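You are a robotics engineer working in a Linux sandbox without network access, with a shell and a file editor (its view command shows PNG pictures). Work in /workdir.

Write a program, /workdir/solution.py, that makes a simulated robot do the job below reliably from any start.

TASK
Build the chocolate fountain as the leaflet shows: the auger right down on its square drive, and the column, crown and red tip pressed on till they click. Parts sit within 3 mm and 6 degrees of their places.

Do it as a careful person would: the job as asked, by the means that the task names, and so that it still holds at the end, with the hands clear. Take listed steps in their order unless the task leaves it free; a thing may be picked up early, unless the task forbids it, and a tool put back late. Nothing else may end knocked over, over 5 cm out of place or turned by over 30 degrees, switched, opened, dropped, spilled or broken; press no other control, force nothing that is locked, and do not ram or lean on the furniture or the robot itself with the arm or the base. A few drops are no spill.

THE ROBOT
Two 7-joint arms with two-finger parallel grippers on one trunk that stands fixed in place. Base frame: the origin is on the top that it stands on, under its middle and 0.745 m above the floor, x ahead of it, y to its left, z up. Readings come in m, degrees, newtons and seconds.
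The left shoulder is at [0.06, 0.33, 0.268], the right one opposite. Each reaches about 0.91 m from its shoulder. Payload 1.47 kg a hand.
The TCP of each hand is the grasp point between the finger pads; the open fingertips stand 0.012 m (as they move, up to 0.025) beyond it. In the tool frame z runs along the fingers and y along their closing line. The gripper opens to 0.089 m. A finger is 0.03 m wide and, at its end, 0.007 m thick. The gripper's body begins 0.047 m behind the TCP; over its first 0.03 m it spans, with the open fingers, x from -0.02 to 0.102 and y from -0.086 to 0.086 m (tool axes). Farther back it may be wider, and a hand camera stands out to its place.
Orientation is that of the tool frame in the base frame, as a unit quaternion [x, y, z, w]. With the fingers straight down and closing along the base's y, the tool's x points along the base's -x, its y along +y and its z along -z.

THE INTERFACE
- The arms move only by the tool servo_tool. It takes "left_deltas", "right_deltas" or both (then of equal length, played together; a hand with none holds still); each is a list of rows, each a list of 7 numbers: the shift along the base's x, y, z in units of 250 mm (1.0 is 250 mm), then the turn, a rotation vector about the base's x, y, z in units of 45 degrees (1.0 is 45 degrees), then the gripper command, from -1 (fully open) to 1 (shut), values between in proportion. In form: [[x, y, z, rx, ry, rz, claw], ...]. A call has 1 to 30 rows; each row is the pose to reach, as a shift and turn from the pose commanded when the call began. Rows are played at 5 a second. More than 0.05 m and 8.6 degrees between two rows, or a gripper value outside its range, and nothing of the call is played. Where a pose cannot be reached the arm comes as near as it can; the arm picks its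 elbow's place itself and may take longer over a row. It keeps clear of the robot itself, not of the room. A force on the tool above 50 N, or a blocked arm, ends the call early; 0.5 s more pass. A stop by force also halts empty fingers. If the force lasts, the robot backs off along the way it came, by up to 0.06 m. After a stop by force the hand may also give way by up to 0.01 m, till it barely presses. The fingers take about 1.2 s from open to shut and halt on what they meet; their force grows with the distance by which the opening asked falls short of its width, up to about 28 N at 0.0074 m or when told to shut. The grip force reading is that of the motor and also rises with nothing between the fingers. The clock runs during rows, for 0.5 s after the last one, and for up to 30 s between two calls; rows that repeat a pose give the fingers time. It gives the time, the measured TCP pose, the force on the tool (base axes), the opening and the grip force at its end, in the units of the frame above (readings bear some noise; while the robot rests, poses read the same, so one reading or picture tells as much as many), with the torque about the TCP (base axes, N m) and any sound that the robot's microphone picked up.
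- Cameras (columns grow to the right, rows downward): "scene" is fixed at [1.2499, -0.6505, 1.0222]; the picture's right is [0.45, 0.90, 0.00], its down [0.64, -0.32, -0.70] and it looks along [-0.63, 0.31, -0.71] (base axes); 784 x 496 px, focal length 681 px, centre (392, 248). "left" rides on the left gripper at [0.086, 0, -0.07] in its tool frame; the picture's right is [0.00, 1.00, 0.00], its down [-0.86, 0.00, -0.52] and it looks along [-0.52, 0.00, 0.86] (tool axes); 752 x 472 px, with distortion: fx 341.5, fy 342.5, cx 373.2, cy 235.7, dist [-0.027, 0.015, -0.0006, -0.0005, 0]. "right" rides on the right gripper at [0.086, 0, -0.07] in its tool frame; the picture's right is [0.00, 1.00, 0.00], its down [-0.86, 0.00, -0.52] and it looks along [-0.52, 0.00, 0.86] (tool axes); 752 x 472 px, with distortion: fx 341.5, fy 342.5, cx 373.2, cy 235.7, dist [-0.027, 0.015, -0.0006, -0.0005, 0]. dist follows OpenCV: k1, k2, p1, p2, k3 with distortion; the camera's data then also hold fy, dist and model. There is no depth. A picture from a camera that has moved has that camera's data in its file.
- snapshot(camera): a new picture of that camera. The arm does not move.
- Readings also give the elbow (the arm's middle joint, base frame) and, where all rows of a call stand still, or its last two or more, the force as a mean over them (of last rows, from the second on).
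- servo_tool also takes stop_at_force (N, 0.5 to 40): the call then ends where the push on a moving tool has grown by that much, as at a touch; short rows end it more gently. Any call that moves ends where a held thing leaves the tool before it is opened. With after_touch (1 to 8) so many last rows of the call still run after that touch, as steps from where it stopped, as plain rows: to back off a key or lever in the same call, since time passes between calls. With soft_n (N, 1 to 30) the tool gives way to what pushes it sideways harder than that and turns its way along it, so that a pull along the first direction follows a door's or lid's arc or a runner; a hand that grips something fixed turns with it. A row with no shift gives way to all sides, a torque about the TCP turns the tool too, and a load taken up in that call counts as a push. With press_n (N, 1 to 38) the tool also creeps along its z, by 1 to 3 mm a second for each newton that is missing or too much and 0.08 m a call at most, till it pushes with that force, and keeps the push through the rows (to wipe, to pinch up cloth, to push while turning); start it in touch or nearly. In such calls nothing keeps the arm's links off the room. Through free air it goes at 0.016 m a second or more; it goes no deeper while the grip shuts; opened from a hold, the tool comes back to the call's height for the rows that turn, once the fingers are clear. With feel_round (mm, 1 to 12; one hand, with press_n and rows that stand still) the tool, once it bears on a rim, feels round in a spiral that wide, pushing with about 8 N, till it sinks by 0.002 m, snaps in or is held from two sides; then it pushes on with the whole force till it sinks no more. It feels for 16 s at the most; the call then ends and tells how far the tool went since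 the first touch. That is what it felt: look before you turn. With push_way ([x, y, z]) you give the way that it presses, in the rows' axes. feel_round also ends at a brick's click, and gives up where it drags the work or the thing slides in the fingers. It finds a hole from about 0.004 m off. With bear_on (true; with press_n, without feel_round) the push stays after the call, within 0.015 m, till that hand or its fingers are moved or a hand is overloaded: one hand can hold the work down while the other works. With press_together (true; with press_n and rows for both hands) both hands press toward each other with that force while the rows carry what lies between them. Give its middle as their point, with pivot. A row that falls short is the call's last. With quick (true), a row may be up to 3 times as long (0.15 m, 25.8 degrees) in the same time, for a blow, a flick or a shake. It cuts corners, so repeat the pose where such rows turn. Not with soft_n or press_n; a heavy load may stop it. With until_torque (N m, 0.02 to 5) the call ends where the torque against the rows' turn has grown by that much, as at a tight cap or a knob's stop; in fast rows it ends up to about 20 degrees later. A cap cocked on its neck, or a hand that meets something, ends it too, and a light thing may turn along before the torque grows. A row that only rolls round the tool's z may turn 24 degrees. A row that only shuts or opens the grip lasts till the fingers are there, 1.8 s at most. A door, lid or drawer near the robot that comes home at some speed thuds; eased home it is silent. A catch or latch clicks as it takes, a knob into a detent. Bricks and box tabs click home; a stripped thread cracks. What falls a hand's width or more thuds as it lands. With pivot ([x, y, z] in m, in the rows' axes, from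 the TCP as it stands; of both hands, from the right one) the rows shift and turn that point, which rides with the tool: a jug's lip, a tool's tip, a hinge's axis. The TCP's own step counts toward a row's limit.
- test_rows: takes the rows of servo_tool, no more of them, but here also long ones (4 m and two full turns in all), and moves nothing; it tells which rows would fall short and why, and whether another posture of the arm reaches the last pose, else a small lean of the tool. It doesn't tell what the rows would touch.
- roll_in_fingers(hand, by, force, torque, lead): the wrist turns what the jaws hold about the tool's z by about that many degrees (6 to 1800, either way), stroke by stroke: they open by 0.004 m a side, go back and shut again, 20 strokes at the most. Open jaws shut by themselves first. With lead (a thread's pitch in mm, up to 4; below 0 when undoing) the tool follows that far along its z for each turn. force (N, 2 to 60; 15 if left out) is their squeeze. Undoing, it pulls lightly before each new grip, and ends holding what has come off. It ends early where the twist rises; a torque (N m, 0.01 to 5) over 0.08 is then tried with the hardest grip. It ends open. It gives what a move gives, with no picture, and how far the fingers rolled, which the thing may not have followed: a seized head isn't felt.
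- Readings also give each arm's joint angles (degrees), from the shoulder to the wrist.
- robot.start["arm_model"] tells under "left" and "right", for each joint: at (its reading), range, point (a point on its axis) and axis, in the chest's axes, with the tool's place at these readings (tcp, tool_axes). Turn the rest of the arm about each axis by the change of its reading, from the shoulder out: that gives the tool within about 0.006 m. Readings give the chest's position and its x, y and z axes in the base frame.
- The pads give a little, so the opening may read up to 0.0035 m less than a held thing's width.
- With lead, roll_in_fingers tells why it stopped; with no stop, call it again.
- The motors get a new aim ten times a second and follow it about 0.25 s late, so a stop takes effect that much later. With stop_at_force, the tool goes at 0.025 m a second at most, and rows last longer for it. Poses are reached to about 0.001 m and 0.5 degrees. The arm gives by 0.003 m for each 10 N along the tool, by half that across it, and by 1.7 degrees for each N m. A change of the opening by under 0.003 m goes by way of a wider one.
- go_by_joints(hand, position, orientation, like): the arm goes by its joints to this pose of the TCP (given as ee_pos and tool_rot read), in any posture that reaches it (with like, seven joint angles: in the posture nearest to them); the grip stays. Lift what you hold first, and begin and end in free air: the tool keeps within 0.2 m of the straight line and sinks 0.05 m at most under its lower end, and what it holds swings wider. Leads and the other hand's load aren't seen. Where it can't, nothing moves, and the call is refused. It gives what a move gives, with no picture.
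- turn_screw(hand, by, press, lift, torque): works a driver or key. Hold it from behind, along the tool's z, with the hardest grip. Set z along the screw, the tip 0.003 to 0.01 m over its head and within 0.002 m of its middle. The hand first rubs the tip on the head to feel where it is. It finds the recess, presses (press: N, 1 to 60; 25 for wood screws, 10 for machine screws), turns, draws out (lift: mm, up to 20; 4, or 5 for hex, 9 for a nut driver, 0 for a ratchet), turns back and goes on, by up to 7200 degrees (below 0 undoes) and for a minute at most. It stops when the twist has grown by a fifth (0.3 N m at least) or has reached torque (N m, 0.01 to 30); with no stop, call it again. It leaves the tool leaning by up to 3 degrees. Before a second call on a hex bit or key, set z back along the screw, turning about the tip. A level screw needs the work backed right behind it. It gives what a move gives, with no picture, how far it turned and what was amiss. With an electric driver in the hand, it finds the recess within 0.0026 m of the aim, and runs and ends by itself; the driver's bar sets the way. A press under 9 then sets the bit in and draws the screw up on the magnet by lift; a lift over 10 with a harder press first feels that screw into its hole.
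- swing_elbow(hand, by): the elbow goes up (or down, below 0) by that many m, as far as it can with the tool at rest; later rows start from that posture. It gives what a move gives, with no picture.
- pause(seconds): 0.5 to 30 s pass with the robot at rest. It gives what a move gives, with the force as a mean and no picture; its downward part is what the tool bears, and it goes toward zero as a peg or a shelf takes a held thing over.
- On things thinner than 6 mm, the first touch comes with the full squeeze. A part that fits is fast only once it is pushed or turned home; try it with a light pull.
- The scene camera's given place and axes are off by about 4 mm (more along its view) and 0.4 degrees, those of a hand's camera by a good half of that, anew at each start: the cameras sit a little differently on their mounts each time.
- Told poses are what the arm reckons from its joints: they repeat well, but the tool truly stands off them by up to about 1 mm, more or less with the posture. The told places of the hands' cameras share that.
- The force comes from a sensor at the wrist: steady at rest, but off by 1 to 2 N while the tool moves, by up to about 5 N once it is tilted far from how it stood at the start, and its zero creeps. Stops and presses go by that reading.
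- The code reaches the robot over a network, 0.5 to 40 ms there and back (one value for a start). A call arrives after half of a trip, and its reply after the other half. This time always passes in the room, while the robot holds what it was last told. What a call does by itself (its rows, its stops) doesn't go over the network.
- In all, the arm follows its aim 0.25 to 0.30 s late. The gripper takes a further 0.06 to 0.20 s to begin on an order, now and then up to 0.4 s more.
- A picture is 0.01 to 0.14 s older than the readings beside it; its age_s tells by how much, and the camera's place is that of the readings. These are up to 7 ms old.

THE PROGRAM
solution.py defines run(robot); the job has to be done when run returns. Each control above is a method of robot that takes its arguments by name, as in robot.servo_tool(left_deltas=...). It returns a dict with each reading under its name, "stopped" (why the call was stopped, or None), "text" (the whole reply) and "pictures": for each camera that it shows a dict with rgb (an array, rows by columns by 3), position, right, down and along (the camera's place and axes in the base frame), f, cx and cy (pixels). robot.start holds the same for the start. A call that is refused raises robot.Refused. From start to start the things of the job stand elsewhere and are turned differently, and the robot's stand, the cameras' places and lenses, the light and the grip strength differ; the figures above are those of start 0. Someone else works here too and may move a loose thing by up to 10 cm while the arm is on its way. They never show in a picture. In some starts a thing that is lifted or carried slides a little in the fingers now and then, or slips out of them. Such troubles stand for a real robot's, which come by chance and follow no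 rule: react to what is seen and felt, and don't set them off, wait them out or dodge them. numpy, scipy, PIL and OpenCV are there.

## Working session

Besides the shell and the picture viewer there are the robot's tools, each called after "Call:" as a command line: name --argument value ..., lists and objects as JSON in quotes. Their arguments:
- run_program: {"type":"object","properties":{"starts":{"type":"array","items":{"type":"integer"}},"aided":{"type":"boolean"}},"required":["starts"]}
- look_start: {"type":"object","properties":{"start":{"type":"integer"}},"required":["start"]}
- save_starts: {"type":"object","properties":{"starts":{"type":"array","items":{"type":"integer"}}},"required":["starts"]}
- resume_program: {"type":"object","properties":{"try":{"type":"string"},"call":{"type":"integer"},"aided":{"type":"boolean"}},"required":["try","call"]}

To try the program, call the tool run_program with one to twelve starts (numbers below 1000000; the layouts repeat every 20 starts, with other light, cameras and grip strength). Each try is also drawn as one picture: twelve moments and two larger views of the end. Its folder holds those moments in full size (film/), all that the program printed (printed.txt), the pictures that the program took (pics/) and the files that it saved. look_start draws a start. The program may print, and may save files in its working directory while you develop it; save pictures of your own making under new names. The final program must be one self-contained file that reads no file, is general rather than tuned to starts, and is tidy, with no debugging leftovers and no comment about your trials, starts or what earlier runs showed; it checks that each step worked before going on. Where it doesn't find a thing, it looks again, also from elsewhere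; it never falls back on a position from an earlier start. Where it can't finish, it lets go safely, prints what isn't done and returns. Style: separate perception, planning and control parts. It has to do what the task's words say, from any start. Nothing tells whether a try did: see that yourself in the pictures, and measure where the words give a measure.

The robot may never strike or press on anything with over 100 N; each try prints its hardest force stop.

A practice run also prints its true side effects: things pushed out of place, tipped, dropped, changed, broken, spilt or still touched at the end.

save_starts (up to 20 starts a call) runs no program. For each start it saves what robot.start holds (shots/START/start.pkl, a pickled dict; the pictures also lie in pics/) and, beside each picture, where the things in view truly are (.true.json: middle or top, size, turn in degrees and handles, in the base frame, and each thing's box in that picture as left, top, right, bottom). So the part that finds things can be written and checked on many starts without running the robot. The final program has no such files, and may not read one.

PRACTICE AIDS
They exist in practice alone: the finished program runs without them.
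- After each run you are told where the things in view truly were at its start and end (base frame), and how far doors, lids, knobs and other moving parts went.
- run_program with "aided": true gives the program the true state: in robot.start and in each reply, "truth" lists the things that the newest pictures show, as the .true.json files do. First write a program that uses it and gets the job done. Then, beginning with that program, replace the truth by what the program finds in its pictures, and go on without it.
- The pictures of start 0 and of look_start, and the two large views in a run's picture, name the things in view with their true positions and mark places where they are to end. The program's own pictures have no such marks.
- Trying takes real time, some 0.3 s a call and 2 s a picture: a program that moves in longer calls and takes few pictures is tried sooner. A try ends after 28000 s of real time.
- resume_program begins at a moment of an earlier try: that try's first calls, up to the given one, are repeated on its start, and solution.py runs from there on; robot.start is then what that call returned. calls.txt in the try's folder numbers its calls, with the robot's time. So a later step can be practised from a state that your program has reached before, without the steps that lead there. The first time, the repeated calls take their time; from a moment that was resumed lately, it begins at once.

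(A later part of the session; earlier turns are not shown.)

```bash
cd /workdir && wc -l src/*.py && cat src/a_head.py && cat src/c_planning.py
```

```text
  233 src/a_head.py
  240 src/b_perception.py
  518 src/b_perception2.py
  463 src/c_planning.py
  442 src/d_control.py
 1896 total
"""Builds the chocolate fountain with the right arm and its hand camera.

Every part is a solid of revolution of known section. Perception fits these sections to the edges in the
pictures, planning picks grips and ways that clear everything, and control moves the arm and feels each
part home. Lengths are in metres (sections in mm) and angles in degrees.
"""
from collections import Counter
from contextlib import suppress
from dataclasses import dataclass, field, replace
from functools import cached_property, lru_cache
from typing import NamedTuple

import cv2
import numpy as np
from scipy.ndimage import binary_fill_holes
from scipy.spatial.distance import cdist
from scipy.spatial.transform import Rotation

MM = 0.001
UP = np.array([0.0, 0.0, 1.0])


# ======================================================================================================
# Geometry and the things of the job
# ======================================================================================================

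def unit(v):
    return v / np.maximum(np.linalg.norm(v, axis=-1, keepdims=True), 1e-12)


def length(v):
    return float(np.linalg.norm(v))


def level(heading):
    """The level unit vector with this heading (or with each of many)."""
    return np.stack([np.cos(np.radians(heading)), np.sin(np.radians(heading)), 0.0 * heading], -1)


def heading_of(v):
    return np.degrees(np.arctan2(v[..., 1], v[..., 0]))


def angle_between(a, b):
    return float(np.degrees(np.arccos(np.clip(a @ b, -1, 1))))


def turn(rotation_vector):
    return Rotation.from_rotvec(rotation_vector).as_matrix()


def turn_onto(a, b):
    """The least rotation that takes direction a to direction b."""
    axis = np.cross(a, b)
    if length(axis) < 1e-9:
        axis = across(a)[0]
    return turn(unit(axis) * np.radians(angle_between(a, b)))


def across(axis):
    """Two unit vectors square to the axis (or to each of many axes) and to each other."""
    other = np.where(np.abs(axis[..., :1]) < 0.8, [1.0, 0.0, 0.0], [0.0, 1.0, 0.0])
    second = unit(np.cross(axis, other))
    return np.cross(second, axis), second


FINGERS_DOWN = np.diag([-1.0, 1.0, -1.0])


def attitude(heading, pitch, roll=0.0):
    """Tool axes: the camera looks along the heading, and the fingers lean that way by the pitch."""
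    return Rotation.from_euler('ZYX', [heading, -pitch, roll], degrees=True).as_matrix() @ FINGERS_DOWN


def attitude_angles(axes):
    return Rotation.from_matrix(axes @ FINGERS_DOWN).as_euler('ZYX', degrees=True) * [1, -1, 1]


@dataclass(frozen=True)
class Pose:
    """A place and axes (as columns) of the tool."""
    at: np.ndarray
    axes: np.ndarray

    def shifted(self, by):
        return Pose(self.at + by, self.axes)

    def turned(self, rotation, about):
        return Pose(about + rotation @ (self.at - about), rotation @ self.axes)

    def outward(self, points):
        return self.at + points @ self.axes.T

    def inward(self, points):
        return (points - self.at) @ self.axes


class Shape:
    """A solid of revolution.

    section: (radius, height) corners, up the outside and in over the top.
    creases: the corners that show as edges even within the outline; top: the corners that always show from above.
    proof: the least support by the pictures at which such a thing is taken to be there.
    """

    def __init__(self, name, colour, section, creases, top, proof=0.4):
        self.name, self.colour, self.proof = name, colour, proof
        self.section = np.array(section, float) * MM
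        self.creases = creases
        self.top = self.section[list(top)]
        self.radius, self.height = self.section.max(0)
        self.sides = np.roll(self.section, -1, 0) - self.section
        self.normals = unit(self.sides)[:, ::-1] * [1, -1]
        self.foot_radius = self.section[self.section[:, 1] < 2 * MM, 0].max()
        self.topples_at = np.degrees(np.arctan2(self.foot_radius, self.height / 2))


def tier(name, rim, bend, creases=(2, 4, 5, 6)):
    section = [(15.4, 0), (rim - 1.5, 0), (rim, 0.8), bend, (21, 13.8), (21, 26), (15.4, 26)]
    return Shape(name, 'steel', section, creases, top=(2, 5, 6))


BASE = Shape('base', 'steel', [(0, 0), (72, 0), (72, 50), (91, 80), (91.1, 83), (85.1, 83), (59, 53.7), (0, 53.7)],
             creases=(4, 5, 6), top=(4, 5))
COLUMN = Shape('column', 'steel', [(13.2, 0), (15, 0), (15, 160.3), (13.9, 162), (13.4, 162)], creases=(0, 1, 4), top=(2, 4))
AUGER = Shape('auger', 'white', [(0, 0), (9.7, 0), (9.7, 13.8), (6, 13.8), (6, 168), (4, 168), (4, 177), (3.1, 178),
                                 (0, 178)], creases=(1, 4, 7), top=(7,), proof=0.15)
SPACER = Shape('spacer', 'brown', [(16.6, 0), (21, 0), (21, 18), (16.3, 18), (15.5, 17), (15.5, 1)],
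               creases=(0, 1, 2, 3), top=(2, 3))
LARGE_TIER = tier('large tier', 60, (44, 8.6))
MEDIUM_TIER = tier('medium tier', 48, (38, 9))
SMALL_TIER = tier('small tier', 36, (31, 10), creases=(2, 3, 4, 5, 6))
CROWN = Shape('crown', 'copper', [(15.3, 0), (20, 0), (20, 9), (28, 15.2), (28, 18), (12.6, 10.5), (12.6, 8), (15.3, 8)],
              creases=(1, 3, 4, 5), top=(4, 5))
TIP = Shape('red tip', 'red', [(4.3, 0), (9, 0), (9, 14), (6, 18.8), (0, 20), (0, 10), (4.3, 10)],
            creases=(1, 3), top=(1, 2, 3))
CUP = Shape('cup', 'steel', [(13, 0), (17, 0), (17, 45), (13, 45)], creases=(1, 2, 3), top=(2, 3), proof=0.3)
PEG = Shape('peg', 'steel', [(0, 0), (11.6, 0), (11.6, 22.6), (9.2, 25), (0, 25)], creases=(1, 3), top=(1, 2, 3))


@dataclass(frozen=True, eq=False)
class Thing:
    """A shape somewhere: the middle of its foot, its axis, and how well the pictures bear that out."""
    shape: Shape
    foot: np.ndarray
    axis: np.ndarray = field(default_factory=UP.copy)
    support: float = 0.0

    def point(self, height):
        return self.foot + height * self.axis

    @property
    def middle(self):
        return self.point(self.shape.height / 2)

    @property
    def tilt(self):
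        return angle_between(self.axis, UP)

    def upturned(self):
        return replace(self, foot=self.point(self.shape.height), axis=-self.axis)

    def shifted(self, by):
        return replace(self, foot=self.foot + by)

    def turned(self, rotation, about):
        return replace(self, foot=about + rotation @ (self.foot - about), axis=rotation @ self.axis)

    def inward(self, pose):
        return replace(self, foot=pose.inward(self.foot), axis=self.axis @ pose.axes)

    def outward(self, pose):
        return replace(self, foot=pose.outward(self.foot), axis=pose.axes @ self.axis)


def along_outline(corners, spacing):
    """Points round a closed outline."""
    corners = np.array(corners, float)
    return np.vstack([np.linspace(a, b, int(length(b - a) / spacing) + 1, endpoint=False)
                      for a, b in zip(corners, np.roll(corners, -1, 0))])


def skin_points(thing, spacing=12 * MM, round_about=16):
    """Points on a thing's outside."""
    angles, (r, z) = np.linspace(0, 2 * np.pi, round_about, endpoint=False), along_outline(thing.shape.section, spacing).T
    local = np.dstack([np.outer(np.cos(angles), r), np.outer(np.sin(angles), r), np.tile(z, (round_about, 1))])
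    return thing.foot + local.reshape(-1, 3) @ np.array([*across(thing.axis), thing.axis])


FAR = 0.10


@lru_cache(maxsize=None)
def distance_table(shape):
    """Distances from the shape (below 0 within) by radius and height, in half millimetres. The auger's flight counts."""
    section = np.array([(0, 0), (11.5, 0), (11.5, 147), (6, 147), (6, 178), (0, 178)]) * MM if shape is AUGER \
        else shape.section
    solid = np.zeros(np.int32((section.max(0) + [FAR, 2 * FAR]) * 2000), np.uint8)
    cv2.fillPoly(solid, [np.int32(np.round((section + [0, FAR]) * 2000))[:, ::-1]], 1)
    return (cv2.distanceTransform(1 - solid, cv2.DIST_L2, 5) - cv2.distanceTransform(solid, cv2.DIST_L2, 5)) / 2000


def distance_from(things, points):
    """From each point to the nearest of the things, up to FAR."""
    nearest, box = np.full(points.shape[:-1], FAR), (points.reshape(-1, 3).min(0), points.reshape(-1, 3).max(0))
    for thing in things:
        if length(thing.middle - thing.middle.clip(*box)) < np.hypot(thing.shape.radius, thing.shape.height / 2) + FAR:
            table, local = distance_table(thing.shape), points - thing.foot
            z = local @ thing.axis
            r = np.sqrt(np.maximum(np.einsum('...i,...i', local, local) - z ** 2, 0))
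            nearest = np.minimum(nearest, table[np.minimum(r * 2000 + 0.5, table.shape[0] - 1).astype(int),
                                                np.clip((z + FAR) * 2000 + 0.5, 0, table.shape[1] - 1).astype(int)])
    return nearest


OPEN = 0.0887
CAMERA = np.array([0.086, 0.0, -0.07])


def fingertip(opening):
    """How far the fingertips stand beyond the TCP at this opening."""
    return np.sqrt(0.055 ** 2 - (opening / 2 - 0.0089) ** 2) - 0.030


def finger_links(opening):
    """Each finger's pad and linkage, as the corners of convex bodies in the tool's frame."""
    inner, end = opening / 2, fingertip(opening)
    pad = [(inner, end), (inner + 0.007, end), (inner + 0.016, end - 0.045), (inner, end - 0.045)]
    linkage = [(inner + 0.004, end - 0.035), (inner + 0.019, end - 0.040), (inner + 0.034, end - 0.064),
               (0.055, -0.085), (0.005, -0.085), (0.005, -0.062)]
    return [np.array([(x, side * y, z) for y, z in outline for x in (-half, half)])
            for outline, half in ((pad, 0.015), (linkage, 0.018)) for side in (-1, 1)]



# ======================================================================================================
# Planning
# ======================================================================================================

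@dataclass(frozen=True)
class Hold:
    """How a kind of part is gripped.

    width: between the fingers; band: the heights between which the part is that wide; gap: what the fingers open
    beyond that; height: of the pads' lowest corner over the foot; pitches: leans of the hand with which the part can
    be put on the fountain, the best first.
    """
    width: float
    band: tuple
    gap: float
    height: float
    pitches: tuple


RING_PITCHES = (42, 45)
HOLDS = {COLUMN: Hold(30 * MM, (60 * MM, 158 * MM), 20 * MM, 138 * MM, (10, 0, 18, -10)),
         AUGER: Hold(12 * MM, (149 * MM, 168 * MM), 26 * MM, 149 * MM, (10, 0, 20, 30)),
         SPACER: Hold(42 * MM, (0, 18 * MM), 20 * MM, 4 * MM, RING_PITCHES),
         LARGE_TIER: Hold(42 * MM, (14 * MM, 26 * MM), 20 * MM, 16 * MM, RING_PITCHES),
         MEDIUM_TIER: Hold(42 * MM, (14 * MM, 26 * MM), 20 * MM, 16 * MM, RING_PITCHES),
         SMALL_TIER: Hold(42 * MM, (14 * MM, 26 * MM), 20 * MM, 16 * MM, RING_PITCHES),
         CROWN: Hold(56 * MM, (15 * MM, 18 * MM), 20 * MM, 6 * MM, (0, 15, -15, 30)),
         TIP: Hold(18 * MM, (0, 14 * MM), 20 * MM, 6.5 * MM, (0, 15, -15, 30))}
LET_GO = 10 * MM
ANY_PITCH = (0, 15, -15, 30, -30, 42, -42, 52, -52, 62)


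@dataclass(frozen=True)
class Step:
    """A step of the leaflet: the part, and how high above the bowl's foot its own foot sits and first meets."""
    shape: Shape
    seat: float
    entry: float
    clicks: bool = False


STEPS = [Step(COLUMN, 54 * MM, 74 * MM, clicks=True), Step(AUGER, 54 * MM, 216 * MM),
         Step(SPACER, 74 * MM, 216 * MM), Step(LARGE_TIER, 92 * MM, 216 * MM),
         Step(SPACER, 118 * MM, 216 * MM), Step(MEDIUM_TIER, 136 * MM, 216 * MM),
         Step(SPACER, 162 * MM, 216 * MM), Step(SMALL_TIER, 180 * MM, 216 * MM),
         Step(CROWN, 208 * MM, 216 * MM, clicks=True), Step(TIP, 222 * MM, 232 * MM, clicks=True)]

SHOULDER = np.array([0.06, -0.33, 0.268])
HOME = Pose(np.array([0.33, -0.36, 0.38]), attitude(100, 0))
TURNING_PLACES = [(0.36, -0.36), (0.36, -0.15), (0.62, -0.40)]
PARKED = np.array([0.27, 0.26, 0.42])
POSTS = [(SHOULDER[:2], 0.075, 0.2), ((0.05, 0.0), 0.06, 0.9), (PARKED[:2], 0.14, 0.9)]


def posture(poses):
    """For each pose: the joint angles, elbow and wrist of the arm with its elbow up, and how much reach is left."""
    upper, fore, upper_bend, fore_bend = 0.2977, 0.3512, 10.16, 12.75
    at, axes = np.array([pose.at for pose in poses]), np.array([pose.axes for pose in poses])
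    x, z = axes[..., 0], axes[..., 2]
    forearm = unit((at - SHOULDER) * [1, 1, 0])
    for _ in range(8):
        offset = unit(forearm - z * (forearm * z).sum(1, keepdims=True))
        wrist = at - 0.247 * z - 0.076 * offset
        line = wrist - SHOULDER
        out, span = unit(line * [1, 1, 0]), np.linalg.norm(line, axis=1)
        slope = np.arcsin(line[:, 2] / span)
        at_shoulder, at_wrist = (np.arccos(np.clip((a * a + span ** 2 - b * b) / (2 * a * span), -1, 1))
                                 for a, b in ((upper, fore), (fore, upper)))
        fore_slope = slope - at_wrist - np.radians(fore_bend)
        forearm = out * np.cos(fore_slope)[:, None] + UP * np.sin(fore_slope)[:, None]
    elbow = SHOULDER + upper * (out * np.cos(slope + at_shoulder)[:, None] + UP * np.sin(slope + at_shoulder)[:, None])

    def signed(a, b, about):
        return np.degrees(np.arctan2((np.cross(a, b) * about).sum(1), (a * b).sum(1)))

    lift = 90 - np.degrees(slope + at_shoulder) - upper_bend
    joints = np.c_[heading_of(out), lift, 0 * lift, 90 - lift - np.degrees(fore_slope),
                   signed(np.cross(UP, out), np.cross(forearm, z), forearm),
                   np.degrees(np.arccos((forearm * z).sum(1).clip(-1, 1))), signed(offset, x, z)]
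    return joints, elbow, wrist, np.minimum(0.643 - span, np.linalg.norm(line[:, :2], axis=1) - 0.10)


def ease(joints, reach):
    """How far postures are from the arm's limits, in degrees (3 mm of reach count as one)."""
    low, high = np.array([-150, -105, -1, 0, -150, 14, -162]), np.array([120, 105, 1, 175, 150, 160, 162])
    return np.minimum(np.delete(np.minimum(joints - low, high - joints), 2, 1).min(1), reach / (3 * MM))


@lru_cache(maxsize=None)
def hand_points(opening, spacing):
    """Points on the fingers, the gripper's body and the camera, in the tool's frame."""
    bodies = [(corners[::2], corners[1] - corners[0]) for corners in finger_links(opening)]
    for outline, half in (([(-20, -47), (20, -47), (32, -80), (35, -125), (-35, -125), (-32, -80)], 50),
                          ([(-32, -80), (-56, -80), (-56, -117), (-32, -117)], 18),
                          ([(76, -76), (96, -64), (106, -83), (86, -95), (35, -120), (35, -100)], 45)):
        bodies.append(([(x * MM, -half * MM, z * MM) for x, z in outline], np.array([0, 2 * half * MM, 0])))
    return np.vstack([along_outline(outline, spacing) + share * depth for outline, depth in bodies
                      for share in np.linspace(0, 1, int(length(depth) / spacing) + 2)])


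@dataclass(frozen=True)
class World:
    """What is known of the table: the bowl, how many steps are done, and what else stands about."""
< truncated lines 346-440 >
.../ 50, 0.16)
    upright = Pose(thing.foot + corner - axes @ [side * 15 * MM, 0, fingertip(hold.width)], axes)
    return upright.turned(turn_onto(UP, thing.axis), thing.foot)


HEADINGS = np.arange(0, 360, 15)


def grips(world, thing, pitches):
    """The ways to grip a loose thing with these pitches, from above or along the fingers, the best first."""
    hold, found = HOLDS[thing.shape], []
    for rank, pitch in enumerate(pitches if thing.tilt < FALLEN else ()):
        poses = [grip_pose(thing, heading, pitch) for heading in HEADINGS]
        for pose, comfort, room in zip(poses, *world.arm_room(poses)):
            for cost, gap, way in ((0, hold.gap, UP), (0.2, hold.gap / 2, UP), (0.3, hold.gap / 2, -pose.axes[:, 2])):
                if comfort < 0 or room < 0:
                    break
                grip = approach(world, pose, pose.shifted(0.06 * way), hold.width + gap, [thing])
                found.append(replace(grip, merit=grip.merit - cost - 0.08 * rank))
                if grip.slack > 6 * MM:
                    break
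        found = best_first(found)
        if found and found[0].merit > 1.7:
            break
    return found


def judge_odd_grips(world, thing, values):
    """Tool places and axes for rows of (lean x, lean y, side, skew, height, aside, depth), and marks for them.

    The fingers lean so, close across the thing's axis but for the skew, and meet it at that height with that
    spot of the pads. The mark counts the room, the length of contact, and how well the thing could be stood up.
    """
    shape, hold, end = thing.shape, HOLDS[thing.shape], fingertip(HOLDS[thing.shape].width)
    z = unit(np.c_[values[:, :2], -np.ones(len(values))])
    y = unit(np.cross(z, thing.axis)) * np.sign(values[:, 2:3])
    y = unit(y + values[:, 3:4] * np.cross(z, y))
    axes = np.stack([np.cross(y, z), y, z], 2)
    at = thing.point(values[:, 4:5]) - values[:, 5:6] * axes[..., 0] - (end - values[:, 6:7]) * z
    band = (thing.point(np.arange(*hold.band, 0.5 * MM)[:, None]) - at[:, None]) @ axes
    contact = 0.5 * MM * ((np.abs(band[..., 0]) < 13.5 * MM) & (np.abs(band[..., 2] - end + 0.02) < 18.5 * MM)).sum(1)
    firmness = np.minimum(contact / min(9 * MM, np.ptp(hold.band)), 1)
    closed = at[:, None] + np.vstack(finger_links(hold.width)) @ axes.transpose(0, 2, 1)
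    drop = (3 * MM - ((closed - thing.foot) @ thing.axis).min(1)).clip(0)
    pitch = np.degrees(np.arctan2(-axes[..., 0] @ thing.axis, -z @ thing.axis))
    lean = np.maximum(pitch - 47, -66 - pitch).clip(0)
    risk = drop / (15 * MM) + lean / max(shape.topples_at, 30) + 0.2 * (pitch > max(hold.pitches) + 8)
    marks = np.where(firmness > 0.2, firmness - risk - 4 * np.abs(values[:, 4] - shape.height / 2), -np.inf)
    poses = [Pose(*pair) for pair in zip(at, axes)]
    joints, _, _, reach = posture(poses)
    slack = np.minimum(ease(joints, reach) * 2 * MM, 2 * (world.board.above(closed).min(1) - 1.4 * MM))
    likely = np.argsort(-marks - slack.clip(max=0) / (5 * MM))[:1000]
    marks[np.isin(np.arange(len(marks)), likely, invert=True)] = -np.inf
    for some in np.array_split(likely, 5):
        points = carried(hand_points(round(hold.width + hold.gap / 2, 3), 12 * MM), [poses[k] for k in some])
        clear = world.distance(points, world.without(thing).things).min(1)
        narrow = np.minimum(distance_from([thing], points), world.board.above(points)).min(1)
        room = world.arm_room([poses[k] for k in some])[1]
        slack[some] = np.min([slack[some], room - 8 * MM, clear - 3.5 * MM, 2 * (narrow - 1.4 * MM)], 0)
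    return at, axes, marks + np.interp(slack / MM, [-100, -2, 0.5, 5], [-100, -0.6, 0, 0.5])


def odd_grips(world, thing):
    """Ways to grip a thing that has fallen or is hemmed in, the best first: many random ones climb to their best."""
    hold, random, found = HOLDS[thing.shape], np.random.default_rng(0), []
    low, high = np.transpose([(-2, 2), (-2, 2), (-1, 1), (-0.12, 0.12), hold.band, (-13 * MM, 13 * MM), (2 * MM, 25 * MM)])
    for way_up in (thing, thing.upturned()) if thing.shape is SPACER else (thing,):
        here = world.without(thing).with_loose(way_up)
        values = random.uniform(low, high, (12000, 7))
        values[:, :2] *= random.random((len(values), 1)) ** 0.7
        for step in (0.1, 0.07, 0.05, 0.03, 0.02, 0.02):
            best = values[peaks(judge_odd_grips(here, way_up, values)[2], values[:, :3] * [1, 1, 0.2], 0.15, 24)]
            values = best[:, None] + random.normal(size=(len(best), 25, 7)) * np.linspace(0, step, 25)[:, None] * (high - low)
            values = values.reshape(-1, 7).clip(low, high)
        at, axes, marks = judge_odd_grips(here, way_up, values)
        for k in peaks(marks, values[:, :3] * [1, 1, 0.2], 0.15, 12):
            pose = Pose(at[k], axes[k])
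            ways = [approach(here, pose, pose.shifted(0.06 * way), hold.width + gap, [way_up])
                    for gap, way in ((hold.gap, UP), (hold.gap / 2, UP), (hold.gap / 2, -pose.axes[:, 2]))]
            way = max(ways, key=lambda way: min(way.slack, 3 * MM))
            found.append(replace(way, merit=marks[k] + 0.1 * way.merit - 1))
    return best_first(found, least_slack=-4.5 * MM)


def any_grips(world, thing):
    return grips(world, thing, ANY_PITCH) or odd_grips(world, thing)


def pitch_of(held):
    """The hand's pitch at which the held thing stands upright."""
    return np.degrees(np.arctan2(-held.axis[0], -held.axis[2]))


def bring(held, goal, axes):
    """The tool's pose, as near these axes as may be, that brings a held thing (in the tool's frame) to the goal."""
    axes = turn_onto(axes @ held.axis, goal.axis) @ axes
    return Pose(goal.foot - axes @ held.foot, axes)


def placings(world, held, goal, rise, headings=HEADINGS, close_by=()):
    """The ways to lower a held thing to the goal from this much higher and to let go there, the best first."""
    poses = [bring(held, goal, attitude(heading, pitch_of(held))) for heading in headings]
    return best_first(approach(world, pose, pose.shifted(rise * UP), HOLDS[held.shape].width + LET_GO, close_by)
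                      for pose, comfort in zip(poses, world.arm_room(poses)[0]) if comfort >= 0)


def release_height(world, held):
    """How high above the bowl's foot the held part is let go: at its seat, unless the fingers can't go so low."""
    step = STEPS[world.done]
    if step.shape is not AUGER:
        return step.seat
    pads = np.vstack(finger_links(HOLDS[AUGER].width)[:2])
    return max(step.seat, step.entry + 3 * MM - ((pads - held.foot) @ held.axis).min())


def fittings(world, held, headings=HEADINGS):
    """The ways to put the held part on the fountain, from just above all that stands there."""
    steepest = 100 if held.shape is AUGER else max(HOLDS[held.shape].pitches) + 8
    if held.shape is not STEPS[world.done].shape or pitch_of(held) > steepest:
        return []
    top = max(thing.foot[2] + thing.shape.height for thing in world.fountain)
    goal = Thing(held.shape, world.base.point(release_height(world, held)), world.base.axis)
    return placings(world, held, goal, top + 14 * MM - goal.foot[2], headings, world.fountain[1:])


def touches(world, opening, height):
    """The ways to bring upright fingertips down to this height on the fountain's axis."""
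    poses = [Pose(world.base.point(height + fingertip(opening)), attitude(heading, 0)) for heading in HEADINGS]
    judged = [approach(world, pose.shifted(0.012 * UP), pose.shifted(0.03 * UP), opening, world.fountain) for pose in poses]
    return best_first(replace(way, pose=pose) for way, pose in zip(judged, poses))


def world_at(world, thing):
    """The world as it will be when this loose part's turn comes, at the latest."""
    turn_of = {step.shape: number for number, step in enumerate(STEPS)}
    later = [other for other in world.loose if turn_of[other.shape] > turn_of[thing.shape]]
    return replace(world, done=max(turn_of[thing.shape], world.done), loose=(thing, *later))


def barred_later(world):
    """A loose part that is easier to grip now than it will be with the column in the way, and its grips."""
    for thing in world.loose:
        if thing.shape not in (COLUMN, AUGER):
            later = max((grip.merit for grip in grips(world_at(world, thing), thing, ANY_PITCH)), default=0)
            options = any_grips(world, thing) if later < 1 else []
            if options and options[0].merit > later + 0.2:
                return thing, options
    return None, []


def next_pick(world):
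    """The loose part for the next step and its grips. Failing good ones for putting it on, any will do to move it."""
    shape = STEPS[world.done].shape
    parts = [thing for thing in world.loose if thing.shape is shape]
    offers = [(thing, grips(world, thing, HOLDS[shape].pitches), 0.5) for thing in parts]
    if not any(options and options[0].merit > 1 for _, options, _ in offers):
        offers += [(thing, grips(world, thing, ANY_PITCH), 0) for thing in parts]
    if not any(options for _, options, _ in offers):
        offers += [(thing, odd_grips(world, thing), 0) for thing in parts]
    return max((offer for offer in offers if offer[1]), key=lambda offer: offer[1][0].merit + offer[2],
               default=(None, []))[:2]


def as_let_go(held):
    """Where the held part will stand, in the tool's frame, if it is let go as upright and as low as the hand allows."""
    shape, skin, hand = held.shape, skin_points(held), hand_points(HOLDS[held.shape].width, 9 * MM)
    offers = []
    for lean in np.arange(0, 180, 2):
        up = turn([0, -np.copysign(np.radians(lean), pitch_of(held)), 0]) @ held.axis
        lowest = (skin @ up).min()
        floor = min(lowest, (hand @ up).min() - 3 * MM, -0.26 * up[2] - 0.07)
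        risk = min(lean / shape.topples_at, 1.5) + (lowest - floor) / (15 * MM)
        offers.append((risk, Thing(shape, held.middle - up * (held.middle @ up - floor), up)))
    return min(offers, key=lambda offer: offer[0])[1]


def free_spots(world, held, near):
    """Ways to stand the held part on the board where it can be gripped well when its turn comes, the best first."""
    shape, places = held.shape, ground_grid(*WORKSPACE, 0.025).reshape(-1, 3) + UP * Board.HEIGHT
    if shape is AUGER:
        return [way for cup in world.fixed if cup.shape is CUP
                for way in placings(world, held, Thing(AUGER, cup.foot), CUP.height + 12 * MM)]
    places = places[world.board.beyond(places)[0] < -shape.foot_radius - 0.012]
    gap = np.min([np.linalg.norm((places - thing.middle)[:, :2], axis=1) - thing.shape.radius
                  for thing in world.things], 0) - shape.radius
    marks = np.where(gap > 0.008, gap.clip(0, 0.05) - 0.04 * np.linalg.norm(places - near, axis=1), -np.inf)
    found = []
    for k in peaks(marks, places, 0.03, 40):
        thing = Thing(shape, places[k])
        ways = placings(world, held, thing, 0.04)[:3]
        again = grips(world_at(world, thing), thing, HOLDS[shape].pitches) if ways else []
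        found += [replace(way, merit=way.merit + (again[0].merit if again else -1)) for way in ways]
        if any(way.merit > 3.5 for way in found):
            break
    return best_first(found)


def glide(stances, step=0.02, angle=8):
    """Poses along (x, y, z, heading, pitch, roll) waypoints, no more than this step and angle apart."""
    fine = [stances[0]]
    for a, b in zip(stances, stances[1:]):
        count = int(np.ceil(max(length(b[:3] - a[:3]) / step, length(b[3:] - a[3:]) / angle) - 0.01))
        fine += list(np.linspace(a, b, count + 1)[1:])
    fine = np.array(fine)
    axes = Rotation.from_euler('ZYX', fine[:, 3:] * [1, -1, 1], degrees=True).as_matrix() @ FINGERS_DOWN
    return [Pose(stance[:3], frame) for stance, frame in zip(fine, axes)]


def passable(world, poses, roll, points, margin):
    """Whether the arm can go along the poses with these points clear by the margin; near the ends less will do."""
    comfort, room = world.arm_room(poses, roll)
    if comfort.min() < min(comfort[0], comfort[-1], 0) - 3 or comfort[-1] < -3:
        return False
    swept = carried(points, poses)
    clear = np.minimum(world.distance(swept, world.things), world.board.above(swept)).min(1)
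    gone = np.r_[0, np.cumsum(np.linalg.norm(np.diff(swept, axis=0), axis=2).max(1))]
    for needed, values in ((margin, clear), (0.6 * margin, room)):
        near_ends = np.minimum(values[0] + 0.1 * (gone - 0.06).clip(0), values[-1] + 0.1 * (gone[-1] - gone - 0.06).clip(0))
        if (values < np.minimum(needed, near_ends - 3 * MM)).any():
            return False
    return True


def effort(stances):
    """About how many rows the way along these waypoints takes."""
    steps = np.diff(stances, axis=0)
    return (np.maximum(np.linalg.norm(steps[:, :3], axis=1) / 0.02, np.linalg.norm(steps[:, 3:], axis=1) / 7) + 2).sum()


def route(world, start, goal, roll, points, margin):
    """Poses along a short clear way to the goal: a plain one, or else one with its corners moved. None if there is none."""
    a, b = (np.r_[pose.at, attitude_angles(pose.axes)] for pose in (start, goal))
    swing, low = (b[3] - a[3] + 180) % 360 - 180, max(a[2], b[2])
    options = []
    for turning in (swing, swing - np.copysign(360, swing)):
        b = np.r_[b[:3], a[3] + turning, b[4:]]
        for z in np.arange(low, max(low, 0.42) + 0.04, 0.04):
            up, down = (np.r_[end[:2], z, end[3:]] for end in (a, b))
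            options += [[a, up, down, b], [a, (up + b) / 2 + np.r_[0, 0, z - b[2], 0, 0, 0] / 2, b]]
            for place in TURNING_PLACES:
                first, second = (np.r_[place, z, end[3:]] for end in (a, b))
                options += [[a, up, (first + second) / 2, down, b], [a, up, first, second, down, b],
                            [a, first, second, b]]
    options, random = sorted(options, key=effort), np.random.default_rng(0)
    options += [[a, *(stances[1:-1] + random.normal(size=(len(stances) - 2, 6)) * [0.05, 0.05, 0.01, 20, 10, 0]), stances[-1]]
                for stances in options for _ in range(2)]
    for stances in options:
        if passable(world, glide(stances), roll, points, margin):
            return [pose for p, q in zip(stances, stances[1:]) if length(p - q) > 1e-4 for pose in glide([p, q], 0.04)]
    return None


def camera_at(place, heading, pitch):
    axes = attitude(heading, pitch)
    return Pose(np.array(place) - axes @ CAMERA, axes)


ROUNDS_OF_LOOKS = [
    [camera_at((0.64, -0.13, 0.40), 180, -12), camera_at((0.70, -0.42, 0.38), 100, -8),
     camera_at((0.50, -0.43, 0.33), 90, 22), camera_at((0.26, -0.36, 0.40), 70, 0),
     camera_at((0.36, -0.12, 0.40), 100, -28)],
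    [camera_at((0.36, -0.16, 0.39), 200, -20), camera_at((0.42, -0.14, 0.36), 270, -10),
     camera_at((0.68, -0.14, 0.36), 270, -10), camera_at((0.62, -0.30, 0.38), 45, 5),
     camera_at((0.42, -0.34, 0.38), 150, -15)]]
```

```bash
cd /workdir && cat src/d_control.py
```

```text
# ======================================================================================================
# Control
# ======================================================================================================

class Setback(Exception):
    """Something went otherwise than planned, and the table has to be looked over again."""


class Unfinished(Exception):
    """The job can't be finished."""


STIFFNESS = np.array([5000.0, 5000.0, 2000.0])
NUDGES = np.array([(0, 0), (0, 0), (-1.5, 0), (1.5, 0), (0, 1.5), (0, -1.5), (-3, 0), (3, 0)]) * MM


class Arm:
    """One arm: its latest readings, and its moves, which all count from the pose last read."""

    def __init__(self, robot, hand):
        self.robot, self.hand, self.claw, self.clicks = robot, hand, -1.0, 0
        self.note(robot.start)

    def note(self, reply):
        at, quaternion, self.force, self.joints, self.elbow, self.opening = (
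            np.array(reply[f'{self.hand}_{name}'])
            for name in ('ee_pos', 'tool_rot', 'force', 'joint angles', 'elbow', 'grip_width'))
        self.pose = Pose(at, Rotation.from_quat(quaternion).as_matrix())
        self.clicks += 'snap' in str(reply.get('heard'))

    def play(self, poses, **options):
        """Goes through the poses, one to a row, and tells whether it came to the end of them."""
        while poses:
            poses = subdivide([self.pose, *poses], 0.047, 8.3)[1:]
            rows = [[*((pose.at - self.pose.at) / 0.25),
                     *(Rotation.from_matrix(pose.axes @ self.pose.axes.T).as_rotvec(degrees=True) / 45), self.claw]
                    for pose in poses[:30]]
            reply = self.robot.servo_tool(**{f'{self.hand}_deltas': np.array(rows).tolist()}, **options)
            self.note(reply)
            if reply['stopped']:
                if 'left the tool' in reply['stopped']:
                    self.note(self.robot.pause(seconds=1))
                return False
            poses = poses[30:]
        return True

    def move(self, pose, step=0.02):
        """Goes straight to the pose and comes to rest."""
        return self.play([*subdivide([self.pose, pose], step, 6)[1:], pose])

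    def feel(self, pose, force, slow_for=0.0):
        """Goes straight toward the pose till something pushes back with this force, creeping over the last part."""
        way = pose.at - self.pose.at
        creep_from = pose.shifted(-unit(way) * min(slow_for, length(way)))
        poses = subdivide([self.pose, creep_from], 6 * MM, 4)[1:] + subdivide([creep_from, pose], 1.5 * MM, 4)[1:]
        return self.play(poses, stop_at_force=force)

    def press(self, depth):
        """Presses down on what is home within this depth, harder if there is no click. Tells whether there was one."""
        clicks, deepest = self.clicks, self.pose.shifted(-(max(depth, 0) + 9 * MM) * UP)
        for force in (10, 14):
            self.feel(deepest, force, slow_for=1.0)
            if self.clicks > clicks:
                break
        return self.clicks > clicks

    def back_off(self, poses):
        """Goes back a little along a way on which it was stopped."""
        reached = np.argmin([length(pose.at - self.pose.at) + 0.1 * length(pose.axes - self.pose.axes) for pose in poses])
        self.play(poses[:reached][::-1][:2])

    def set_opening(self, opening):
        self.claw = float(np.clip(1 - 2 * opening / OPEN, -1, 1))
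        self.play([self.pose])

    def ease_off(self, free):
        """Gives way till the force is about the one read in free air."""
        for _ in range(2):
            push = self.force - free
            if length(push) > 3.5:
                self.move(self.pose.shifted(0.85 * push / STIFFNESS))

    def raise_elbow(self):
        """Brings the arm back toward the upright plane that the plans count on."""
        if posture([self.pose])[1][0, 2] - self.elbow[2] > 0.012:
            self.note(self.robot.swing_elbow(hand=self.hand, by=0.3))


def park_left_arm(robot):
    """Takes the left hand out of the way, keeping the turn of its wrist."""
    arm, shoulder = Arm(robot, 'left'), SHOULDER * [1, -1, 1]
    swing = heading_of(PARKED - shoulder) - heading_of(arm.pose.at - shoulder)
    arm.play([arm.pose.shifted(0.04 * UP), Pose(PARKED, turn(np.radians(swing) * UP) @ arm.pose.axes)])


class Job:
    """Builds the fountain step by step, looking and feeling before it goes on."""

    def __init__(self, robot):
        self.robot, self.arm, self.mount, self.world = robot, Arm(robot, 'right'), Mount(), World()
        self.held = None        # the part in the fingers, in the tool's frame
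        self.way_out = None     # while the hand is down at something: the pose from which it came
        self.auger_heading = 0.0

    # ---- looking ----

    def look(self):
        picture = self.robot.snapshot(camera='right')['pictures']['right']
        return View(picture, self.arm.pose, float(self.arm.opening), self.mount)

    def survey(self):
        """Looks the table over from several sides, and from further ones while a part is missing or in doubt."""
        parts = still_missing([step.shape for step in STEPS[self.world.done:]], filter(None, [self.held]))
        views, found, in_place = [], None, False
        for poses in ROUNDS_OF_LOOKS:
            views += [self.look() for pose in poses if self.travel(pose, OPEN)]
            base = find_base(views, self.mount) if views else None
            if base and base.support > BASE.proof:
                world = self.world if self.world.base else World(*find_ground(views, base))
                self.world = replace(world, base=settled(base))
                found, in_place = take_stock(parts, views, replace(self.world, loose=()))
                if len(still_missing(parts, filter(is_sure, found))) == in_place:
                    break
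        if found is None:
            raise Setback('the bowl is not to be seen')
        base, *found = calibrate([self.world.base, *found], views, self.mount)
        self.world = replace(self.world, base=base, loose=tuple(thing for thing in found if thing.shape in HOLDS),
                             fixed=self.world.fixed + tuple(thing for thing in found if thing.shape not in HOLDS))
        if in_place:
            self.secure(clicked=False)

    def sight(self, thing, spread):
        """Looks at a loose thing from near by and notes where it truly is, unless other things hide it."""
        view, rest = self.look(), self.world.without(thing)
        if contour(thing, view, rest.things).weights.sum() < 10:
            return thing
        seen = locate(resting_belief(thing, spread), [view], rest.things)
        if seen.support < 0.9 * thing.shape.proof:
            raise Setback(f'the {thing.shape.name} is not where it was')
        seen = settled(seen)
        self.world = rest.with_loose(seen)
        return seen

    # ---- moving ----

    def check_grip(self):
        if self.held and self.arm.opening < HOLDS[self.held.shape].width - 5 * MM:
            shape, self.held = self.held.shape, None
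            self.arm.set_opening(HOLDS[shape].width + LET_GO)
            raise Setback(f'the {shape.name} is not in the fingers')

    def travel(self, goal, opening, margin=20 * MM):
        """Goes to the goal by a clear way, if there is one, and tells whether it is there."""
        if self.held:
            points = np.vstack([hand_points(HOLDS[self.held.shape].width, 0.02), skin_points(self.held)])
        else:
            points = hand_points(round(max(opening, float(self.arm.opening)), 2), 0.02)
        poses = route(self.world, self.arm.pose, goal, self.arm.joints[6], points, margin)
        if poses is None:
            return False
        if not self.held:
            self.arm.claw = 1 - 2 * opening / OPEN
        arrived = self.arm.play([*poses, goal])
        self.check_grip()
        if not arrived:
            self.arm.back_off(poses)
            raise Setback('the arm was stopped on its way')
        self.arm.raise_elbow()
        return length(self.arm.pose.at - goal.at) < 5 * MM

    def hover(self, ways):
        """Goes to where the best of these ways begins that the hand can get to, with little turning if it may."""
        ways = sorted(ways, key=lambda way: -way.merit - 0.02 * np.trace(way.hover.axes.T @ self.arm.pose.axes))
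        for margin in (20 * MM, 6 * MM):
            for way in ways[:6]:
                if self.travel(way.hover, way.opening, margin):
                    self.way_out = way.hover
                    return way
        raise Setback('the hand finds no way there')

    def come_out(self):
        """Goes back up the way it came down; an empty hand also draws back a little."""
        if self.way_out:
            rise = max(self.way_out.at[2] - self.arm.pose.at[2], 0)
            aside = (self.way_out.at - self.arm.pose.at) * [1, 1, 0]
            self.arm.move(self.arm.pose.shifted(rise * UP + aside * (length(aside) > 0.015)))
            self.way_out = None
        self.check_grip()

    def let_go(self):
        thing, self.held = self.held.outward(self.arm.pose), None
        self.arm.set_opening(HOLDS[thing.shape].width + LET_GO)
        return thing

    # ---- taking and setting down ----

    def take(self, thing, ways):
        """Grips a loose part and lifts it."""
        grip = self.hover(ways)
        planned = thing
        for spread in (5 * MM, 2.5 * MM):
            thing = self.sight(thing, spread)
            if length(thing.middle - planned.middle) > 8 * MM or angle_between(thing.axis, planned.axis) > 8:
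                return self.come_out()
            pose = grip.pose.turned(turn_onto(planned.axis, thing.axis), planned.middle).shifted(thing.middle - planned.middle)
            if length(pose.at - self.arm.pose.at) > 0.02:
                self.arm.move(Pose(pose.at + grip.hover.at - grip.pose.at, pose.axes))
            if length(pose.at - self.arm.pose.at) > 1 * MM and not self.arm.feel(pose, 5):
                raise Setback(f'the hand met something on its way to the {thing.shape.name}')
        self.arm.set_opening(0)
        held, self.world = thing.inward(self.arm.pose), self.world.without(thing)
        self.held = centred(held.upturned() if held.shape is SPACER and held.axis[2] > 0 else held)
        self.auger_heading = attitude_angles(self.arm.pose.axes)[0]
        self.check_grip()
        if self.arm.opening > HOLDS[thing.shape].width + 5 * MM:
            self.let_go()
            raise Setback(f'the fingers closed on something wider than the {thing.shape.name}')
        self.come_out()

    def set_down(self):
        """Stands the held part on a free spot of the board."""
        standing = as_let_go(self.held)
        way = self.hover(free_spots(self.world, standing, self.arm.pose.at))
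        goal = standing.outward(way.pose)
        self.held = find_in_hand(self.held, self.look(), self.world.things)
        pose = bring(as_let_go(self.held), goal, way.pose.axes)
        self.arm.move(Pose(pose.at + way.hover.at - way.pose.at, pose.axes))
        free = self.arm.force
        self.arm.feel(pose.shifted(-5 * MM * UP), 3, slow_for=9 * MM)
        self.check_grip()
        early = self.arm.pose.at[2] > pose.at[2] + 5 * MM
        self.arm.ease_off(free)
        self.let_go()
        self.world = self.world.with_loose(goal)
        self.come_out()
        if early:
            raise Setback(f'the {goal.shape.name} came to rest sooner than it should')

    # ---- building ----

    def line_up(self, height, nudge):
        """Looks at the held part and the fountain together, and brings the part over its place at this height.

        The nudge is added to that place, along the camera's heading and across it.
        """
        view, world = self.look(), self.world
        self.held = find_in_hand(self.held, view, world.things)
        others = [self.held.outward(view.tool), *world.loose, *world.fixed]
        shift, sureness = find_fountain(world.fountain, view, others)
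        if sureness < 0.25:
            raise Setback('the fountain is not where it was')
        self.world = world = replace(world, base=world.base.shifted(shift * [1, 1, 0]))
        place, heading = world.base.point(height), attitude_angles(view.tool.axes)[0]
        if self.held.shape is TIP:
            auger = world.seated(STEPS[1])
            stub = locate(Belief(auger, (0.5 * MM, 0.5 * MM, 0.3 * MM), 0.4), [view], [*world.fountain[2:], *others])
            place[:2] = stub.point(AUGER.height)[:2]
        place += nudge @ [level(heading), level(heading + 90)]
        self.arm.move(bring(self.held, Thing(self.held.shape, place), self.arm.pose.axes))
        self.check_grip()

    def height_of_held(self):
        return self.held.outward(self.arm.pose).foot[2] - self.world.base.foot[2]

    def lower(self, height, force, free, slow_for=0.0):
        """Lowers the held part to this height, giving way sideways where it is guided. Tells if it got there."""
        for _ in range(4):
            before = self.height_of_held()
            self.arm.feel(self.arm.pose.shifted((height - before) * UP), force, slow_for)
            self.check_grip()
            sideways = (self.arm.force - free) * [1, 1, 0]
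            if length(sideways) > 2:
                self.arm.move(self.arm.pose.shifted(sideways / STIFFNESS))
            if self.height_of_held() < height + 1.5 * MM:
                return True
            if self.height_of_held() > before - 1 * MM:
                break
        return False

    def go_home(self, step):
        """Takes the held part from just above the fountain toward its seat. Tells whether it is on and whether it clicked."""
        free, clicks = self.arm.force, self.arm.clicks
        inside = max(step.entry - 10 * MM, step.seat + 4 * MM)
        on = self.lower(inside, 4, free, slow_for=step.entry + 3 * MM - inside)
        if step.shape is TIP or (on and step.clicks):
            on = self.arm.press(self.height_of_held() - step.seat) or self.height_of_held() < step.entry - 2.5 * MM
        elif on and step.shape is AUGER:
            self.lower(release_height(self.world, self.held), 4, free)
        elif on:
            if not self.lower(step.seat + 4 * MM, 5, free):
                self.arm.set_opening(HOLDS[step.shape].width - 2 * MM)
                self.lower(step.seat + 4 * MM, 9, free)
            self.arm.feel(self.arm.pose.shifted(-9 * MM * UP), 3, slow_for=9 * MM)
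        self.arm.ease_off(free)
        self.check_grip()
        return on, self.arm.clicks > clicks and self.height_of_held() < step.seat + 2.5 * MM

    def put_on(self, ways):
        """Puts the held part on the fountain, trying round about its place if it meets an edge.

        A part that has caught on is never pulled off, since that would drag the fountain or lift the auger.
        """
        step = STEPS[self.world.done]
        above = step.entry + (4 if step.shape is TIP else 14) * MM
        self.hover(ways)
        for nudge in NUDGES * (0.7 if step.shape is TIP else 1):
            self.line_up(min(self.height_of_held(), step.entry + 14 * MM), nudge)
            on, clicked = self.go_home(step)
            if on or not self.arm.feel(self.arm.pose.shifted((above - self.height_of_held()) * UP), 6):
                break
        else:
            if step.shape is not TIP:
                raise Setback(f'the {step.shape.name} does not go on')
            self.lower(step.seat, 3, self.arm.force)
        self.check_grip()
        short = self.height_of_held() - step.seat
        self.let_go()
        if step.shape is not AUGER:
            if short > 4 * MM and not step.clicks:
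                self.arm.feel(self.arm.pose.shifted(-short * UP), 5)
            if not find_on_fountain(self.world.seated(step), [self.look()], self.world.things, 0.25):
                raise Setback(f'the {step.shape.name} does not show in its place')
        self.come_out()
        self.secure(clicked)

    def secure(self, clicked):
        """Counts the step whose part is now on the fountain as done, once that part is right home."""
        step = STEPS[self.world.done]
        self.world = replace(self.world, done=self.world.done + 1)
        try:
            if step.clicks and not clicked:
                self.press_from_above(step)
            if step.shape in (AUGER, TIP):
                self.seat_auger(step)
        except Setback:
            self.world = replace(self.world, done=self.world.done - 1)
            raise

    def feel_top(self, step):
        """Sets the fingertips on the top of this step's part and tells how much too high it is."""
        opening = 0 if step.shape in (AUGER, TIP) else 2 * step.shape.radius - 12 * MM
        way = self.hover(touches(self.world, opening, step.seat + step.shape.height))
        self.arm.set_opening(opening)
        if self.arm.feel(way.pose.shifted(-6 * MM * UP), 3, slow_for=20 * MM):
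            raise Setback(f'the {step.shape.name} is not on the fountain')
        return self.arm.pose.at[2] - way.pose.at[2]

    def press_from_above(self, step):
        high = self.feel_top(step)
        home = self.arm.press(high) or high < 2 * MM
        self.come_out()
        if not home and step.shape is not TIP:
            raise Setback(f'the {step.shape.name} does not click')

    def seat_auger(self, step):
        """Feels whether the auger is down on its drive; if not, turns it by its stub or tip till it drops."""
        for twist in (70, -70, 70, None):
            high, at_top, opening = self.feel_top(step), self.arm.pose, HOLDS[step.shape].width + 12 * MM
            self.come_out()
            if high < 3 * MM:
                return
            if twist is None:
                raise Unfinished('the auger does not drop onto its drive')
            self.arm.set_opening(opening)
            self.arm.feel(at_top.shifted(-(8 if step.shape is AUGER else 12) * MM * UP), 5)
            self.arm.set_opening(0)
            twist *= np.sign(self.arm.joints[6]) or 1
            self.arm.play([self.arm.pose.turned(turn(np.radians(angle) * UP), self.arm.pose.at)
                           for angle in np.linspace(0, twist, 20)], press_n=4)
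            self.arm.set_opening(opening)
            self.arm.move(self.arm.pose.shifted(0.04 * UP))

    # ---- the whole ----

    def act(self):
        """Does the next thing that brings the job forward."""
        if self.held:
            quarters = self.auger_heading + np.arange(4) * 90
            ways = fittings(self.world, self.held, quarters) if self.held.shape is AUGER else []
            ways = ways or fittings(self.world, self.held)
            return self.put_on(ways) if ways else self.set_down()
        thing, ways = barred_later(self.world) if self.world.done == 0 else (None, [])
        if not ways:
            thing, ways = next_pick(self.world)
        if not ways:
            raise Setback(f'no {STEPS[self.world.done].shape.name} is to be seen within reach')
        self.take(thing, ways)

    def start_afresh(self):
        """Frees the hand, if it can, and looks the table over."""
        self.come_out()
        if self.held:
            with suppress(Setback):
                self.set_down()
            self.come_out()
        self.survey()

    def build(self):
        setbacks, fresh = Counter(), False
        for _ in range(150):
            try:
                if not fresh:
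                    self.start_afresh()
                if self.world.done < len(STEPS):
                    self.act()
                if self.world.done == len(STEPS):
                    return
                fresh = True
            except Setback as setback:
                print(f'Looking again: {setback}.')
                setbacks[self.world.done] += 1
                if setbacks[self.world.done] > 4:
                    raise Unfinished(setback)
                fresh = False
        raise Unfinished('it takes too many moves')

    def withdraw(self):
        """Sets down whatever is still held and takes the hand clear."""
        for _ in range(3):
            try:
                self.come_out()
                if self.held:
                    self.set_down()
                self.travel(HOME, OPEN)
                return
            except Setback as setback:
                print(f'While withdrawing: {setback}.')


def run(robot):
    park_left_arm(robot)
    job = Job(robot)
    try:
        job.build()
    except (Unfinished, robot.Refused) as reason:
        left = ', '.join(step.shape.name for step in STEPS[job.world.done:])
        print(f'Not finished: {reason}. Still to be put on: {left or "nothing"}.')
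    else:
        print('The fountain is built.')
    job.withdraw()
```

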